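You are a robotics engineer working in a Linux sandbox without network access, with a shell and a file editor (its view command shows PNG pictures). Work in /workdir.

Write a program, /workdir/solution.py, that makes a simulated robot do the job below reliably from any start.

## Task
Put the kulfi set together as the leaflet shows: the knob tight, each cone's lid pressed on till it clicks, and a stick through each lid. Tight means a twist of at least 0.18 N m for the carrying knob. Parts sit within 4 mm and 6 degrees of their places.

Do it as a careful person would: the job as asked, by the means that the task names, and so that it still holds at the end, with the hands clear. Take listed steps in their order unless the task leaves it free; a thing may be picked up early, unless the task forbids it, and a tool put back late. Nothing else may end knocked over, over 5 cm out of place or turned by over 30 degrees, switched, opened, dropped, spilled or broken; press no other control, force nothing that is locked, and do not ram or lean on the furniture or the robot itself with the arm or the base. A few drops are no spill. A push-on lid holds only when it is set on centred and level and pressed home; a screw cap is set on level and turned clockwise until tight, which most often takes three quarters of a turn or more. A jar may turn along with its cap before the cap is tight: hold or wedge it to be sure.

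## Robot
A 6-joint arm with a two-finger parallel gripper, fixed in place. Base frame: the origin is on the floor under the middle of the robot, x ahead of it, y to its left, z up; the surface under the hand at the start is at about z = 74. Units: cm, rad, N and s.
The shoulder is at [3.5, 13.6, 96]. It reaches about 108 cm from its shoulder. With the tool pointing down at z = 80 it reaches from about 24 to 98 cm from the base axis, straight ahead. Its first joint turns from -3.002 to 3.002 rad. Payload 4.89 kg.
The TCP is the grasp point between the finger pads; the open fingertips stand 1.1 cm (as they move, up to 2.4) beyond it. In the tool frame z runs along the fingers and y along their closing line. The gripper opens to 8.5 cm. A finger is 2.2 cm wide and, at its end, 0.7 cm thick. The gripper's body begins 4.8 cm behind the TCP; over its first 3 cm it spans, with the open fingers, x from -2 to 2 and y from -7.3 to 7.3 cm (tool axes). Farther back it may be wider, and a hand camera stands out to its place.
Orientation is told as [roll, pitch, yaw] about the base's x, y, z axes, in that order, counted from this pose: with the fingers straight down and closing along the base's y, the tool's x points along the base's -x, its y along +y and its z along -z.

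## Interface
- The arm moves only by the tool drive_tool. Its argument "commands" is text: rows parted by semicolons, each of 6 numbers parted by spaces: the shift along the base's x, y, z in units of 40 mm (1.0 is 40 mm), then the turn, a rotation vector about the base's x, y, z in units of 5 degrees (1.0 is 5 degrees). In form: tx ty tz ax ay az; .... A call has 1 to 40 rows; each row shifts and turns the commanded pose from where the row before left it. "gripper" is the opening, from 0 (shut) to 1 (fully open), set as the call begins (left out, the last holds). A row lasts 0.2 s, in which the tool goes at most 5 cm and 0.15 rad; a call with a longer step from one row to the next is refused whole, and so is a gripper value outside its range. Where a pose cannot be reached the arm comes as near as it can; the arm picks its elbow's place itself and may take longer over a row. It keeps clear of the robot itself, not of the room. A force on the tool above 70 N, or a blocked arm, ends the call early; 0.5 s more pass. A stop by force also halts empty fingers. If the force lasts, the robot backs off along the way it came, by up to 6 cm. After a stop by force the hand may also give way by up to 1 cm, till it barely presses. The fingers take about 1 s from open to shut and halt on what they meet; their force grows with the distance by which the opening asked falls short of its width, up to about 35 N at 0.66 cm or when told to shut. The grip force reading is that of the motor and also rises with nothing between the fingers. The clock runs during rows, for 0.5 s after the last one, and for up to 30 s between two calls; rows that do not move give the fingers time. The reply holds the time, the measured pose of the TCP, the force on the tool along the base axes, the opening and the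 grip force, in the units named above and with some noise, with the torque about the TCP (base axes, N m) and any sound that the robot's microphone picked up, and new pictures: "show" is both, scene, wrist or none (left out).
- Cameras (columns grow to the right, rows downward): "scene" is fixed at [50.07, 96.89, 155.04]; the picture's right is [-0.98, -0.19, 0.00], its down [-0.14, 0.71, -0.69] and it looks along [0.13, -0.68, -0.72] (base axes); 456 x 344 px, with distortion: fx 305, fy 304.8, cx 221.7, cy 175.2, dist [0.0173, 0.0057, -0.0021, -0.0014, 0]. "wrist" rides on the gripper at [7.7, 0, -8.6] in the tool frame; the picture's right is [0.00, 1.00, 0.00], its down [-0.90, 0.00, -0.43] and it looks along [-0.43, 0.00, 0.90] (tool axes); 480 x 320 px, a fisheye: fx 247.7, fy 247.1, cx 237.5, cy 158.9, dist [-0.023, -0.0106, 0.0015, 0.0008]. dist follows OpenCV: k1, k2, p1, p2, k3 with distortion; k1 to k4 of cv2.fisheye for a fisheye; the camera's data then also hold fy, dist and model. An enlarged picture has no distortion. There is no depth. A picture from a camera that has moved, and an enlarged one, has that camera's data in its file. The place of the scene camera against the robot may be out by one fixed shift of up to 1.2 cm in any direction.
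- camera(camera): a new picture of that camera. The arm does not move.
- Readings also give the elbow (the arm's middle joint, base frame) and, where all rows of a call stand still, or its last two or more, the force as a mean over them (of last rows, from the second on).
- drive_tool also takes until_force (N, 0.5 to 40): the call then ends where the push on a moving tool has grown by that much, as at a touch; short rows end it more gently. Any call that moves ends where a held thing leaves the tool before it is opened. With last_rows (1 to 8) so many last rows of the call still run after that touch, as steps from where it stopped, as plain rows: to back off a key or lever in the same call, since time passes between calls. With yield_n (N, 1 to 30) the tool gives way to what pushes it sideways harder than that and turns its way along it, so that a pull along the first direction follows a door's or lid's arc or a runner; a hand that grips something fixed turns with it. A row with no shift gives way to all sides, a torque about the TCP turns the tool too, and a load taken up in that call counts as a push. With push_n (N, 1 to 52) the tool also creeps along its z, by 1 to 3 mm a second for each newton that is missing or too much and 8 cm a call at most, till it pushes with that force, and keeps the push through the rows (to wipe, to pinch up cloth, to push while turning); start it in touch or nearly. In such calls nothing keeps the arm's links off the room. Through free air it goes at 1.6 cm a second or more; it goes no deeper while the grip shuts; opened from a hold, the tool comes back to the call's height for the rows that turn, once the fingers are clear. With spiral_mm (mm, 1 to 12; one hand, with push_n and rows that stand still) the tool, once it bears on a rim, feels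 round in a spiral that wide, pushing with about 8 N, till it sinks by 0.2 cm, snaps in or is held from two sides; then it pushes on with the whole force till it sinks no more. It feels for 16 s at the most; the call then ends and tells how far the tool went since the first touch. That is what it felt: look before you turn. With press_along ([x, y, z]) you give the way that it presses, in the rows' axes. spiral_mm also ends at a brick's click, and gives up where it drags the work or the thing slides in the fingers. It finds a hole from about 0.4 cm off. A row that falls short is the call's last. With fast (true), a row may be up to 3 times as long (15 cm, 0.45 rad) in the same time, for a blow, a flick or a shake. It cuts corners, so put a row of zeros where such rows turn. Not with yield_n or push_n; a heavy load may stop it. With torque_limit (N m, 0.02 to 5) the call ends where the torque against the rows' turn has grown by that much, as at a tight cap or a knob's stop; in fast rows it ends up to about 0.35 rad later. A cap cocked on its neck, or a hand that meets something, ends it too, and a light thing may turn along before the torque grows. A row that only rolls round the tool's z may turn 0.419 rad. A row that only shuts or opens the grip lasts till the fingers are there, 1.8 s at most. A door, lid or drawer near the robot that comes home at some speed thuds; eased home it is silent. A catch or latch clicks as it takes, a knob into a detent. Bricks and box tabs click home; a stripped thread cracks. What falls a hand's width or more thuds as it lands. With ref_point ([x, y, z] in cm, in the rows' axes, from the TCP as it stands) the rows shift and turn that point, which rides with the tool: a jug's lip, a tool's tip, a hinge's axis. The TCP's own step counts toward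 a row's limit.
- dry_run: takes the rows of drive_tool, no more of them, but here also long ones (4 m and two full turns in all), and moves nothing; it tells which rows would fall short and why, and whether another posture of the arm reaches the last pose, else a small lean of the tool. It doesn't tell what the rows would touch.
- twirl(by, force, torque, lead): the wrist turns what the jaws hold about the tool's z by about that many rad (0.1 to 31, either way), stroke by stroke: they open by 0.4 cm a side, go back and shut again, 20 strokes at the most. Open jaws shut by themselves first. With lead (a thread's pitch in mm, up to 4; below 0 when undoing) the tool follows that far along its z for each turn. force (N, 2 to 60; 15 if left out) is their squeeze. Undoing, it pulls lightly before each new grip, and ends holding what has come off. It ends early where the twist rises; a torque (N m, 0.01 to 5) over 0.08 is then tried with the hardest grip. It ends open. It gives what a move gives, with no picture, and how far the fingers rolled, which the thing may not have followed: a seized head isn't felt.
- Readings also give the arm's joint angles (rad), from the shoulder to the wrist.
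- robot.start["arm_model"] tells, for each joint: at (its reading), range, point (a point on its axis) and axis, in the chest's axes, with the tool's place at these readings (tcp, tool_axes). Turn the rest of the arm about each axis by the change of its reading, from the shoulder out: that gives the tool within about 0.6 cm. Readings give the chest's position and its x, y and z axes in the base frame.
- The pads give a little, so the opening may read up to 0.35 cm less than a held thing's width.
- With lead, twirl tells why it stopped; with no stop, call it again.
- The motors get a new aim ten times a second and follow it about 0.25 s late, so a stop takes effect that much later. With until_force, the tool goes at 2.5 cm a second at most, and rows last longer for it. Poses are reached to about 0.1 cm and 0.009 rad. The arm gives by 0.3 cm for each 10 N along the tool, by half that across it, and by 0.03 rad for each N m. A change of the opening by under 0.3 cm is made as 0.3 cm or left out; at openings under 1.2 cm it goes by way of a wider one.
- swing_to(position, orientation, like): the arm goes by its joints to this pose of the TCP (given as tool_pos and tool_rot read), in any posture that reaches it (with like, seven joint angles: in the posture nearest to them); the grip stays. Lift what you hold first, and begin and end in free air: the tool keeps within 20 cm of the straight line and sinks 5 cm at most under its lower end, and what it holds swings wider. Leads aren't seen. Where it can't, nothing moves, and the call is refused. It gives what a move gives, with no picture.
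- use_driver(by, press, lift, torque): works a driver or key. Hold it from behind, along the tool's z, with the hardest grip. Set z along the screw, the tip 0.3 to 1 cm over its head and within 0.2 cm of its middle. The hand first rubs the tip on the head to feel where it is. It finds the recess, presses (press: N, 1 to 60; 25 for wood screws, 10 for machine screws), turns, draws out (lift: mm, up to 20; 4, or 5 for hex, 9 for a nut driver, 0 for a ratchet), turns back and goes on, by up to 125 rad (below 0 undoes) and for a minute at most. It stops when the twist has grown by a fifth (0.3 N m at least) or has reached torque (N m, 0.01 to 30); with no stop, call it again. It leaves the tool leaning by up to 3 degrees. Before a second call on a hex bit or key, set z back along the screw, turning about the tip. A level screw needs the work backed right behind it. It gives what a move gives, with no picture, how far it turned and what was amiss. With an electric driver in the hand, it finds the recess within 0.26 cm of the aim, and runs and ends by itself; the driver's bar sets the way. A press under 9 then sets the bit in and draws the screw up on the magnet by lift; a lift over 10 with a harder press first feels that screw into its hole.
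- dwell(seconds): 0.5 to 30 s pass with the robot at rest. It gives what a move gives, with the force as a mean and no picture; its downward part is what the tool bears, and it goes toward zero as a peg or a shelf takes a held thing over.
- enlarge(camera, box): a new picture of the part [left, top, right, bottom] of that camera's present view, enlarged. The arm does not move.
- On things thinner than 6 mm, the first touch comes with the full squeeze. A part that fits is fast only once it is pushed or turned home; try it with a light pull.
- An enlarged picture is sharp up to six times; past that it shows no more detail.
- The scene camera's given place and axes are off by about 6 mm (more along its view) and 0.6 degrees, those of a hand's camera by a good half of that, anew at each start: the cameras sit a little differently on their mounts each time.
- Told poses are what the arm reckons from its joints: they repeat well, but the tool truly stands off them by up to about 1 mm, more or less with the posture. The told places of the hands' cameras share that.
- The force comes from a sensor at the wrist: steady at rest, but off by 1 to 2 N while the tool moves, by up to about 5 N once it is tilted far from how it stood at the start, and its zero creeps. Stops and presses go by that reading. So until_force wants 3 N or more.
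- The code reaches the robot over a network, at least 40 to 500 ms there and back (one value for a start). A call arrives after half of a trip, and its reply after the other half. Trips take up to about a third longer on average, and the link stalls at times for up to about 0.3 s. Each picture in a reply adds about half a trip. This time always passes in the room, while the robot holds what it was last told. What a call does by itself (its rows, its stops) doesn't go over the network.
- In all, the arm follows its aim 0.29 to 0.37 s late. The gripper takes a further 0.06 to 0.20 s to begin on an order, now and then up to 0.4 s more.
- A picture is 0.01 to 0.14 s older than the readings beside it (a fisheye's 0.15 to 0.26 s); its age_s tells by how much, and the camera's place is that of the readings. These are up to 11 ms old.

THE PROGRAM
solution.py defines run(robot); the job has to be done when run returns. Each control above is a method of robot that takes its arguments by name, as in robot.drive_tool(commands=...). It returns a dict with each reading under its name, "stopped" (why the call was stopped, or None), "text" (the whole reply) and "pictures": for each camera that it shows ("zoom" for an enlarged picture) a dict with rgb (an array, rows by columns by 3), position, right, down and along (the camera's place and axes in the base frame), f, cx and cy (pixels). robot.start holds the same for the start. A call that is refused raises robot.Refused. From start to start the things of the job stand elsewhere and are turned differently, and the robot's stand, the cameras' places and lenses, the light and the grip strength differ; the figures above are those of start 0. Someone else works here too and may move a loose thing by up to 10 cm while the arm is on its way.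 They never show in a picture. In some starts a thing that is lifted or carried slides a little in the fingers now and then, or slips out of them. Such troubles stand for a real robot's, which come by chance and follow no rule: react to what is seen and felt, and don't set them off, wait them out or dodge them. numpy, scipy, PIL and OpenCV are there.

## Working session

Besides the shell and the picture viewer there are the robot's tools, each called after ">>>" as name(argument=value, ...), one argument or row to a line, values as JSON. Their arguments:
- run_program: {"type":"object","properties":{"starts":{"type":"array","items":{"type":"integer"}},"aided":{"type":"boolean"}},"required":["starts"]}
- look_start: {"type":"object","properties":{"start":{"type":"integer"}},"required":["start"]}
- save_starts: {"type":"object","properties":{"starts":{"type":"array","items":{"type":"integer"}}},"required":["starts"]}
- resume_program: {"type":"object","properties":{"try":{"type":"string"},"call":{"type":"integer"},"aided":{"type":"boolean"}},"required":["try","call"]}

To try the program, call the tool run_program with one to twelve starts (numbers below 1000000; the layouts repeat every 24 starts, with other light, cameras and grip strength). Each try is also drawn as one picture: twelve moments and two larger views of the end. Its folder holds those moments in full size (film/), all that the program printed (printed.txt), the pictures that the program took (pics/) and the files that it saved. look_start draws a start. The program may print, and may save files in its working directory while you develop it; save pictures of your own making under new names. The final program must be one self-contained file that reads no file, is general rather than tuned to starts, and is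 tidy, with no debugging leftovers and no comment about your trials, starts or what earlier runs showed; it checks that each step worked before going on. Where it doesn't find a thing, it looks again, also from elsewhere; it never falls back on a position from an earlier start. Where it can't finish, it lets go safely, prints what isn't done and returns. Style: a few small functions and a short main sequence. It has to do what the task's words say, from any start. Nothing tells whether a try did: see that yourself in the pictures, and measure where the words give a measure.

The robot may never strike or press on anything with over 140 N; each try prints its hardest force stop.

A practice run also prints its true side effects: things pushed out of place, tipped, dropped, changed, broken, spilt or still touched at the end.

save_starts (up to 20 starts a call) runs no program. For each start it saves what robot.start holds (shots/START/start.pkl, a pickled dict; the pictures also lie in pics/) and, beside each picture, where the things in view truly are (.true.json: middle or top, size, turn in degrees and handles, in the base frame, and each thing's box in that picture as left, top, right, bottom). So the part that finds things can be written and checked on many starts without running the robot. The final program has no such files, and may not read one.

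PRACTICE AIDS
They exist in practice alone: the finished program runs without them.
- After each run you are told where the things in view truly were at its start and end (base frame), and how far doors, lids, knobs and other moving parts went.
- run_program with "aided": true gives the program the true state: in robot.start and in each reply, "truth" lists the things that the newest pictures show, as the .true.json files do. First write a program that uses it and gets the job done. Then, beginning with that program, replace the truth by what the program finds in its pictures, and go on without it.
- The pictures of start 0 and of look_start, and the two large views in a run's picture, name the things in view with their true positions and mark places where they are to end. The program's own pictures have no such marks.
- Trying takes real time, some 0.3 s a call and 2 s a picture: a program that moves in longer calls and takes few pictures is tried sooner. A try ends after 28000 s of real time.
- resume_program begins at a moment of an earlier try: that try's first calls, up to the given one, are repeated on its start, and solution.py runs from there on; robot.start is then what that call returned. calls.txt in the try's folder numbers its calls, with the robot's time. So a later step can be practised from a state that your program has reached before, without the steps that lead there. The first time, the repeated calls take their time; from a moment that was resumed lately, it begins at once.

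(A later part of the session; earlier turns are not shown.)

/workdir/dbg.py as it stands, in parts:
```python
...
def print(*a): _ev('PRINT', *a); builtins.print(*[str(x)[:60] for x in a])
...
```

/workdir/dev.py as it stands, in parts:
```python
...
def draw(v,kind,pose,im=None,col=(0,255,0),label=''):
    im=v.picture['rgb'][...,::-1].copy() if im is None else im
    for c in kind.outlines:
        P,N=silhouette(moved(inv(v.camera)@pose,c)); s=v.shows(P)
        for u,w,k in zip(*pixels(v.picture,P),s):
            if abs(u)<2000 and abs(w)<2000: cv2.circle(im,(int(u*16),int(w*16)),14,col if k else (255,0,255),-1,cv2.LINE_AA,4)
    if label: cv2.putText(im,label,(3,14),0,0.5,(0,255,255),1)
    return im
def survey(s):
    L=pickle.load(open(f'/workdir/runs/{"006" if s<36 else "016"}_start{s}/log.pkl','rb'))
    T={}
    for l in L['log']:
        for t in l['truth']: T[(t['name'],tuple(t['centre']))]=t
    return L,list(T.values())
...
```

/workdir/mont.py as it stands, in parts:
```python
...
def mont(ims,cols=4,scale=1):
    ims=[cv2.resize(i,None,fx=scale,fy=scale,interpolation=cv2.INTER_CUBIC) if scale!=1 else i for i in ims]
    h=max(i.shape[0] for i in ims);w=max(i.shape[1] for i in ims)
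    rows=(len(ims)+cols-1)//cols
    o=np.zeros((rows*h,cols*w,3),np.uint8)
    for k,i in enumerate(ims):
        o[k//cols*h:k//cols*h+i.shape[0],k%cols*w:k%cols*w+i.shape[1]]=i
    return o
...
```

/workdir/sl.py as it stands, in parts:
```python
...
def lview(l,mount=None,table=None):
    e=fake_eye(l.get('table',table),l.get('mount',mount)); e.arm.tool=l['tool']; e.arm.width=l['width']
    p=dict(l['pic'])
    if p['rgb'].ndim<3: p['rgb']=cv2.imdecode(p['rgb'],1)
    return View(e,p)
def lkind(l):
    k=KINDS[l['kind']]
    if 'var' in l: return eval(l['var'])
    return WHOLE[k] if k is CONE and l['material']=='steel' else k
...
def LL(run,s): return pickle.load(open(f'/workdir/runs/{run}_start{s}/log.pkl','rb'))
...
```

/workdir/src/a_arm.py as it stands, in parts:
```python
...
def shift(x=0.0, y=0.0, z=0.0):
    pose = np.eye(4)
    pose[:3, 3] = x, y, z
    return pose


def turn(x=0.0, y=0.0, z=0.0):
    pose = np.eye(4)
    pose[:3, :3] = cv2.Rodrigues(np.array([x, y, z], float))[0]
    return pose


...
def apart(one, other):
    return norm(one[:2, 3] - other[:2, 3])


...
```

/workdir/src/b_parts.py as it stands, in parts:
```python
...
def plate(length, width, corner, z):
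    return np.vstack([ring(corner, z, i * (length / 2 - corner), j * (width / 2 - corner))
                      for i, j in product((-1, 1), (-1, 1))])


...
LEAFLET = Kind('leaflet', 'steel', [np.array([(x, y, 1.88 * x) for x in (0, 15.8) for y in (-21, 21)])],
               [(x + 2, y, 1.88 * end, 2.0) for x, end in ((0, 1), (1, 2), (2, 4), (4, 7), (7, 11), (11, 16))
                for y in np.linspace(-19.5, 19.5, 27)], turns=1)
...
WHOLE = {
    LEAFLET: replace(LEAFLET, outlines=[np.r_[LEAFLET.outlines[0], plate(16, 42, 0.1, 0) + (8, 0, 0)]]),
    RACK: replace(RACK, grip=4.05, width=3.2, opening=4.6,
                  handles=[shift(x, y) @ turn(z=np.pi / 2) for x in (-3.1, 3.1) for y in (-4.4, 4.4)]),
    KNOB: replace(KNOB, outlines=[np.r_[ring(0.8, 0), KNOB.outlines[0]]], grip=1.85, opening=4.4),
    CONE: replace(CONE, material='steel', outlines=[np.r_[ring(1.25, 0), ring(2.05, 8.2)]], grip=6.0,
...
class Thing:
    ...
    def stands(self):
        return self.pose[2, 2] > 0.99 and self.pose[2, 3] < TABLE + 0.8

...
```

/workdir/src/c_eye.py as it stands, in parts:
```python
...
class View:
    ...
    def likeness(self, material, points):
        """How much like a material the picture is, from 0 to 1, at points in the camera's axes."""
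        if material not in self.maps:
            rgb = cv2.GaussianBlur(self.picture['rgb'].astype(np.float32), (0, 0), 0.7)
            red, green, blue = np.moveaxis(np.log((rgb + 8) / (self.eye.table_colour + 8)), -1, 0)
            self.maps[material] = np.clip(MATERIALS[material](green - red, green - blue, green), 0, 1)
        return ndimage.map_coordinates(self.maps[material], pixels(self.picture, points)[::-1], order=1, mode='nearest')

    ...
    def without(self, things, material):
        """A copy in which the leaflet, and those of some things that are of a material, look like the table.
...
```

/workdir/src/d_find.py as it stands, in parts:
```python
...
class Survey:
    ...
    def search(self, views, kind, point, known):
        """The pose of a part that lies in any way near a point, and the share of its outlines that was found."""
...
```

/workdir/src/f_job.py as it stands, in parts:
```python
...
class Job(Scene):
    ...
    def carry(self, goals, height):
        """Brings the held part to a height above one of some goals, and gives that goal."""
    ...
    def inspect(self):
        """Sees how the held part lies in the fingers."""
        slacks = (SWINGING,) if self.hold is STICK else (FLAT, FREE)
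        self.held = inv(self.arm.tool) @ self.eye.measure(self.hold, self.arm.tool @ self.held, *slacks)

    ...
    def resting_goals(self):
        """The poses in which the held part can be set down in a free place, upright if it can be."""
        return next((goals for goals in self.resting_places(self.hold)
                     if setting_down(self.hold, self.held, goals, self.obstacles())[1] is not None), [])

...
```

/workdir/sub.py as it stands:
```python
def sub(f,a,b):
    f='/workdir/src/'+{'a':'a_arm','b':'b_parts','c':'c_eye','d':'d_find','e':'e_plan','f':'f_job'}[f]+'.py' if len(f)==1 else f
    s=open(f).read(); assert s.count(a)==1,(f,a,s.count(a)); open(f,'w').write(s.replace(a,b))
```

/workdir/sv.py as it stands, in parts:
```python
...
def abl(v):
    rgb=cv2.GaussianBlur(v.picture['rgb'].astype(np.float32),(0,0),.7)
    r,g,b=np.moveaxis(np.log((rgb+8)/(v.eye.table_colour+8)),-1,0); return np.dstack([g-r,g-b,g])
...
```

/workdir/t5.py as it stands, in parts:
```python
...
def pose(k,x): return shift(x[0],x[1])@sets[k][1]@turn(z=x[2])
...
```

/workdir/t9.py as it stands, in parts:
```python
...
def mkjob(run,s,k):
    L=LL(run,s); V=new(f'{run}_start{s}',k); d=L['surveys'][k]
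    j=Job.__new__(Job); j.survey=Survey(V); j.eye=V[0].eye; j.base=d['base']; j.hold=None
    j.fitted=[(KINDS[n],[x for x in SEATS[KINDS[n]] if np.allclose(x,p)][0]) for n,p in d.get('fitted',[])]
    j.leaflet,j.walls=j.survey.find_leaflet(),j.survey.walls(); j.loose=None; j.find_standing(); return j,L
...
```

```bash
cd /workdir; python3 - <<'E'
from sv import *
L=LL('029',73); ims=[]
tp=shift(84.5,28.2,75.6)@turn(z=np.arctan2(.962,.256))@turn(y=np.radians(84.4))@shift(z=-4.1)
for i in (0,1):
    l=L['log'][i]; v=lview(l); im=draw(v,lkind(l),l['pose']); ims.append(draw(v,lkind(l),tp,im,(0,255,255)))
    v.likeness('steel',np.ones((1,3))); ims.append(np.dstack([(v.maps['steel']*255).astype(np.uint8)]*3))
    ims.append((np.dstack([np.clip((abl(v)[...,0]+.2)/.9,0,1)*255]*3)).astype(np.uint8))
cv2.imwrite('v/a.png',mont(ims,3,0.9))
E
```

```text
(no output)
```

View /workdir/v/a.png

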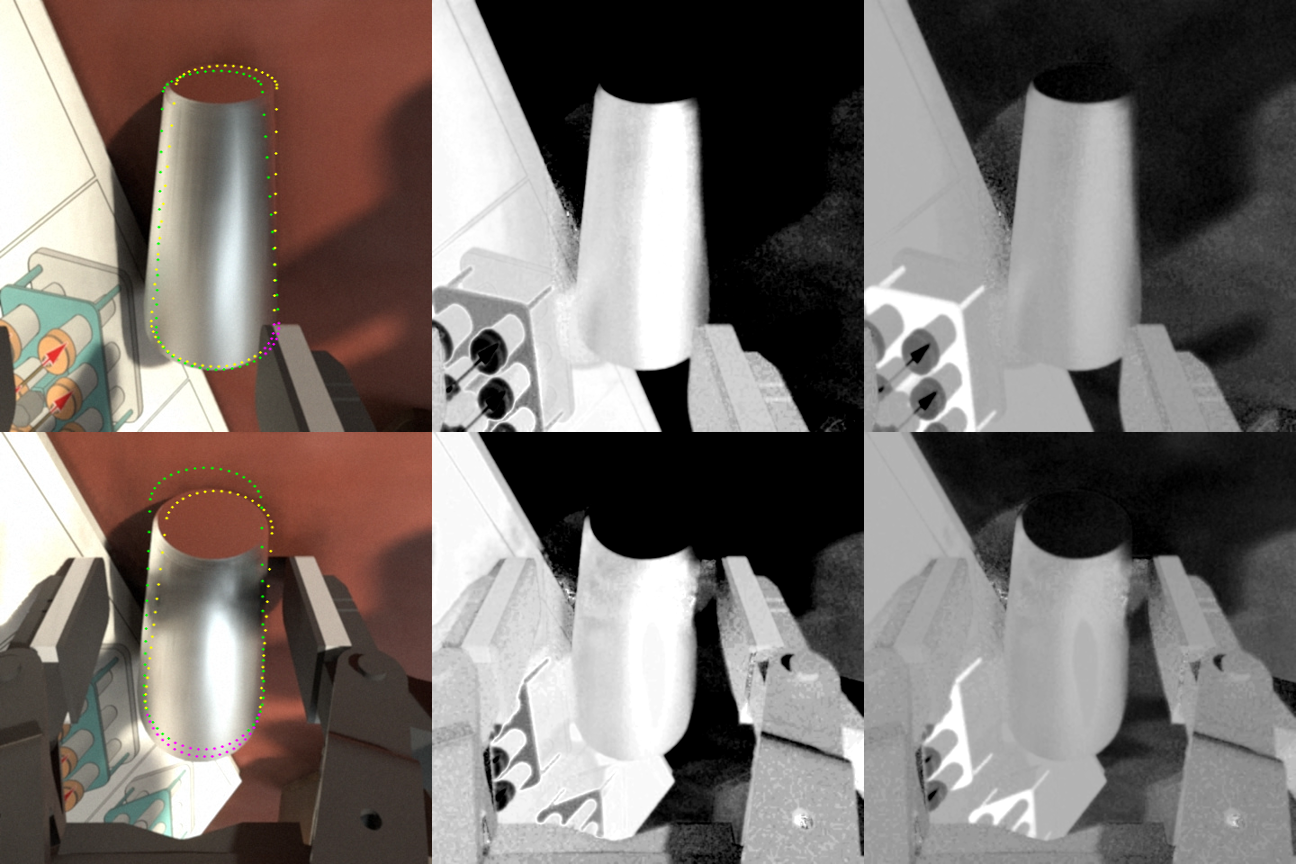

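```bash
cd /workdir; cat > t11.py <<'E'
from t9 import *
import sys
def hunt(run,s,i,show=False):
    L=LL(run,s); h=L['hunts'][i]; j,_=mkjob(run,s,h['survey']); V=[lview(l) for l in h['views']]
    for v in V: v.eye=V[0].eye
    K=dict(KINDS,leaflet=LEAFLET); known=[Thing(K[n],p) for n,p in h['known']]
    if known[0].kind is not LEAFLET: known=j.leaflet+known
    kind=WHOLE[KINDS[h['kind']]]; t0=time.time(); pose,q=j.survey.search(V,kind,h['point'],known)
    print(run,s,i,kind.name,round(q,2),pose[:3,3].round(1),pose[:3,2].round(2),round(time.time()-t0,1))
    return [draw(v.without(known,kind.material),kind,pose) for v in V]
if __name__=='__main__':
    ims=hunt('029',73,4)+hunt('029',73,0)
    cv2.imwrite('v/a.png',mont(ims,4,0.7))
E
python3 t11.py
```

```text
029 73 4 cone 0.31 [91.5 28.9 75.2] [-0.97  0.24  0.1 ] 2.1
029 73 0 cone 0.64 [83.7 24.1 75.2] [0.26 0.96 0.1 ] 2.1
```

View /workdir/v/a.png

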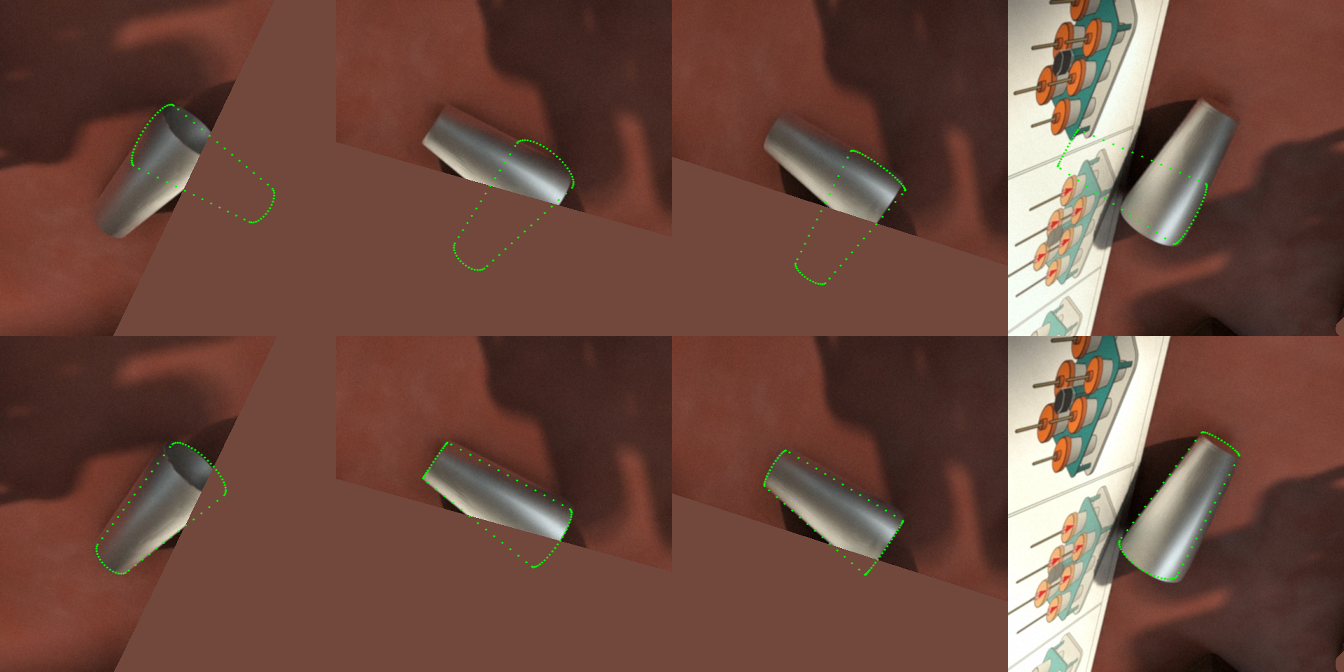

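```bash
cd /workdir; python3 - <<'E'
from sub import sub
sub('b',"""np.r_[LEAFLET.outlines[0], plate(16, 42, 0.1, 0) + (8, 0, 0)]""","""np.array([(x, y, slope * x) for x in np.linspace(0, 16, 9)
                                                  for y in np.linspace(-21, 21, 9) for slope in (0, 1.88)])""")
sub('c',"""                if points[:, 2].min() > 1:
                    cv2""","""                points = points[points[:, 2] > 0.2 * norm(points, axis=1)]
                if len(points):
                    cv2""")
sub('f',"if apart(pose @ offset, tool) > 0.6:","if apart(pose @ offset, tool) > (0.6 if thing.stands() else 1.5):")
sub('f',"if best[1] > 0.65:","if best[1] > 0.55:")
E
cat > t12.py <<'E'
from t11 import *
ims=hunt('029',73,4)+hunt('029',73,12); hunt('029',73,0); hunt('029',73,2); hunt('025',74,1); hunt('027',75,0); hunt('028',64,0)
cv2.imwrite('v/a.png',mont(ims,4,0.5))
E
python3 t12.py; python3 mk.py 023_start73:152:_STOP_AFTER=8
```

```text
029 73 4 cone 0.63 [83.6 24.2 75.2] [0.27 0.96 0.1 ] 1.9
029 73 12 cone 0.64 [83.6 24.1 75.2] [0.27 0.96 0.1 ] 2.0
029 73 0 cone 0.64 [83.7 24.1 75.2] [0.26 0.96 0.1 ] 2.0
029 73 2 cone 0.06 [47.6 39.4 75.2] [ 0.96 -0.25  0.1 ] 1.9
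025 74 1 stick 0.96 [29.8 65.9 74.2] [ 0.75 -0.66  0.  ] 1.7
027 75 0 knob 0.93 [81.1 57.6 75.5] [ 0.11 -0.99  0.  ] 1.9
028 64 0 rack 0.95 [64.6 22.7 77.9] [-0.51  0.13  0.85] 2.3
```

>>> resume_program(
  try="023_start73",
  call=152,
)

```text
start 73: the program ran to its end; ended at 814 s after 135 calls; force stops 0; side effects: none; picture: runs/030_start73/film.png
truly, at the start (base frame, cm): carrier base middle [62.7, 28.2, 79.1], turned -88.0 degrees; cone rack middle [56.8, 57.6, 77.9], turned -3.0 degrees; kulfi cone middle [71.5, 10.7, 78.1], turned -5.0 degrees; bamboo stick middle [79.5, 50.5, 81.5], turned -119.0 degrees; kulfi cone middle [78.3, 3.1, 78.1], turned -171.0 degrees; bamboo stick middle [77.5, 47.0, 81.5], turned -119.0 degrees; kulfi cone middle [86.7, -2.9, 78.1], turned 33.0 degrees; bamboo stick middle [75.6, 43.5, 81.5], turned -119.0 degrees; kulfi cone middle [77.4, 30.4, 78.1], turned 27.0 degrees; bamboo stick middle [83.0, 49.0, 81.5], turned -119.0 degrees; kulfi cone middle [83.0, 19.5, 78.1], turned -100.0 degrees; bamboo stick middle [80.8, 45.2, 81.5], turned -119.0 degrees; kulfi cone middle [69.6, -17.8, 78.1], turned -33.0 degrees; bamboo stick middle [79.1, 42.0, 81.5], turned -119.0 degrees; carrying knob middle [49.3, 43.2, 75.5], turned -167.0 degrees; cone lid middle [54.9, -13.2, 75.0], turned 99.0 degrees
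truly, at the end (base frame, cm): carrier base middle [62.7, 28.2, 79.1], turned -88.0 degrees; cone rack middle [62.7, 28.3, 78.9], turned 92.0 degrees; kulfi cone middle [58.3, 28.2, 79.1], turned 9.0 degrees; bamboo stick middle [79.5, 50.5, 81.5], turned -119.0 degrees; kulfi cone middle [67.4, 22.2, 79.1], turned 142.0 degrees; bamboo stick middle [77.5, 47.0, 81.5], turned -119.0 degrees; kulfi cone middle [86.7, -2.9, 78.1], turned 33.0 degrees; kulfi cone middle [66.8, 34.7, 79.1], turned 74.0 degrees; bamboo stick middle [83.0, 49.0, 81.5], turned -119.0 degrees; kulfi cone middle [59.8, 54.1, 75.8], turned -112.0 degrees; bamboo stick middle [80.8, 45.2, 81.5], turned -119.0 degrees; kulfi cone middle [67.1, 28.6, 79.1], turned 12.0 degrees; carrying knob middle [62.7, 28.2, 84.4], turned 162.0 degrees; cone lid middle [54.9, -13.2, 75.0], turned 99.0 degrees; cone lid middle [43.3, 1.2, 75.0], turned -18.0 degrees; cone lid middle [55.8, 12.0, 75.0], turned 108.0 degrees
cone: the cone is not where it was expected
cone: the cone is not where it was expected
cone: the cone is not where it was expected
cone: the cone is not where it was expected
cone: the cone is not where it was expected
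cone: the cone is not where it was expected
cone: the cone is not where it was expected
cone: the cone is not where it was expected
Not done: a cone could not be fitted.
```

```bash
cd /workdir; python3 ev.py 030 73 0 999 | cut -c1-130 | head -60
```

```text
[193 t583] HUNT 0 cone 85.2,28.8,74.3 q=0.65 83.6,24.1,75.2 axis 0.27,0.96,0.10
[193 t583] SURVEY l(55,-13) l(65,-10) l(37,15) l(48,22) l(43,1) l(56,12) b(80,46) s(76,44) s(77,46) s(79,50) s(81,45) s(83,48) s(8
[193 t583] pick WHOLE[CONE] 83.6,24.1,75.2 tilt 25 spin 1.2 room 0.3
[197 t594] #0 measure cone q=0.40 83.82,24.32,75.20 d -0.22,0.26,0.00 -1,-1,-3
[200 t600] #1 measure cone q=0.36 83.59,23.43,75.20 d 0.87,-0.06,-0.29 0,0,1
[202 t604] width 3.4
[204 t612] #2 inspect cone q=0.33F 35.61,33.12,79.96 d -0.12,-0.33,-0.29 -0,-1,3
[207 t616] touch 37.55,35.18,77.13 -1,0,1 3.35
[207 t619] lowered table 0.25 off 0.01,-0.03
[248 t722] HUNT 1 cone 39.2,37.2,76.0 q=0.74 36.0,33.5,75.2 axis 0.69,0.72,0.10
[248 t722] SURVEY l(55,-13) l(37,15) l(65,-10) l(48,22) l(43,1) l(56,12) b(80,46) s(76,44) s(83,48) s(78,47) s(79,50) s(80,42) s(8
[248 t722] pick WHOLE[CONE] 36.0,33.5,75.2 tilt 44 spin 0.1 room 3.2
[252 t735] #3 measure cone q=0.69 35.88,33.47,75.20 d 0.09,-0.02,0.09 -1,-0,1
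[255 t741] #4 measure cone q=0.76 35.82,33.57,75.20 d -0.02,0.19,-0.02 1,0,-1
[257 t745] width 4.08
[259 t752] #5 inspect cone q=0.22F 60.82,53.79,79.54 d -0.60,-0.14,-0.78 2,-3,-2
[259 t752] PRINT cone: the cone is not where it was expected
[262 t757] #6 inspect cone q=0.24F 61.21,53.96,79.57 d -0.85,-0.18,-0.61 2,-3,-1
[262 t757] PRINT cone: the cone is not where it was expected
[265 t762] #7 inspect cone q=0.05 59.96,53.70,78.49 d 0.38,-0.05,-0.32 0,-0,0
[265 t762] PRINT cone: the cone is not where it was expected
[268 t768] #8 inspect cone q=0.07 59.96,53.67,78.53 d 0.47,-0.07,-0.40 0,-0,0
[268 t768] PRINT cone: the cone is not where it was expected
[271 t773] #9 inspect cone q=0.23F 60.87,53.81,79.54 d -0.61,-0.15,-0.78 2,-4,-1
[271 t773] PRINT cone: the cone is not where it was expected
[274 t778] #10 inspect cone q=0.07 59.75,53.47,78.54 d 0.65,-0.12,-0.54 0,-0,0
[274 t778] PRINT cone: the cone is not where it was expected
[277 t784] #11 inspect cone q=0.07 60.05,53.78,78.48 d 0.32,-0.03,-0.27 0,-0,0
[277 t784] PRINT cone: the cone is not where it was expected
[280 t789] #12 inspect cone q=0.05 59.83,53.63,78.54 d 0.48,-0.04,-0.40 0,-0,0
[280 t789] PRINT cone: the cone is not where it was expected
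[280 t789] PRINT Not done: a cone could not be fitted.
[282 t793] #13 inspect cone q=0.08 59.81,53.58,78.53 d 0.54,-0.08,-0.46 0,-0,0
[285 t807] touch 60.45,54.02,80.22 -0,0,-0 4.08
[287 t813] real 242
```

```bash
cd /workdir; python3 - <<'E'
from sub import sub
sub('f',"""        goal = self.carry(self.resting_goals(), 4.5)
        self.inspect()
""","""        goal = self.carry(self.resting_goals(), 4.5)
        with suppress(Trouble):
            self.inspect()
""")
E
python3 mk.py 023_start73:152:_STOP_AFTER=8
```

```text
(no output)
```

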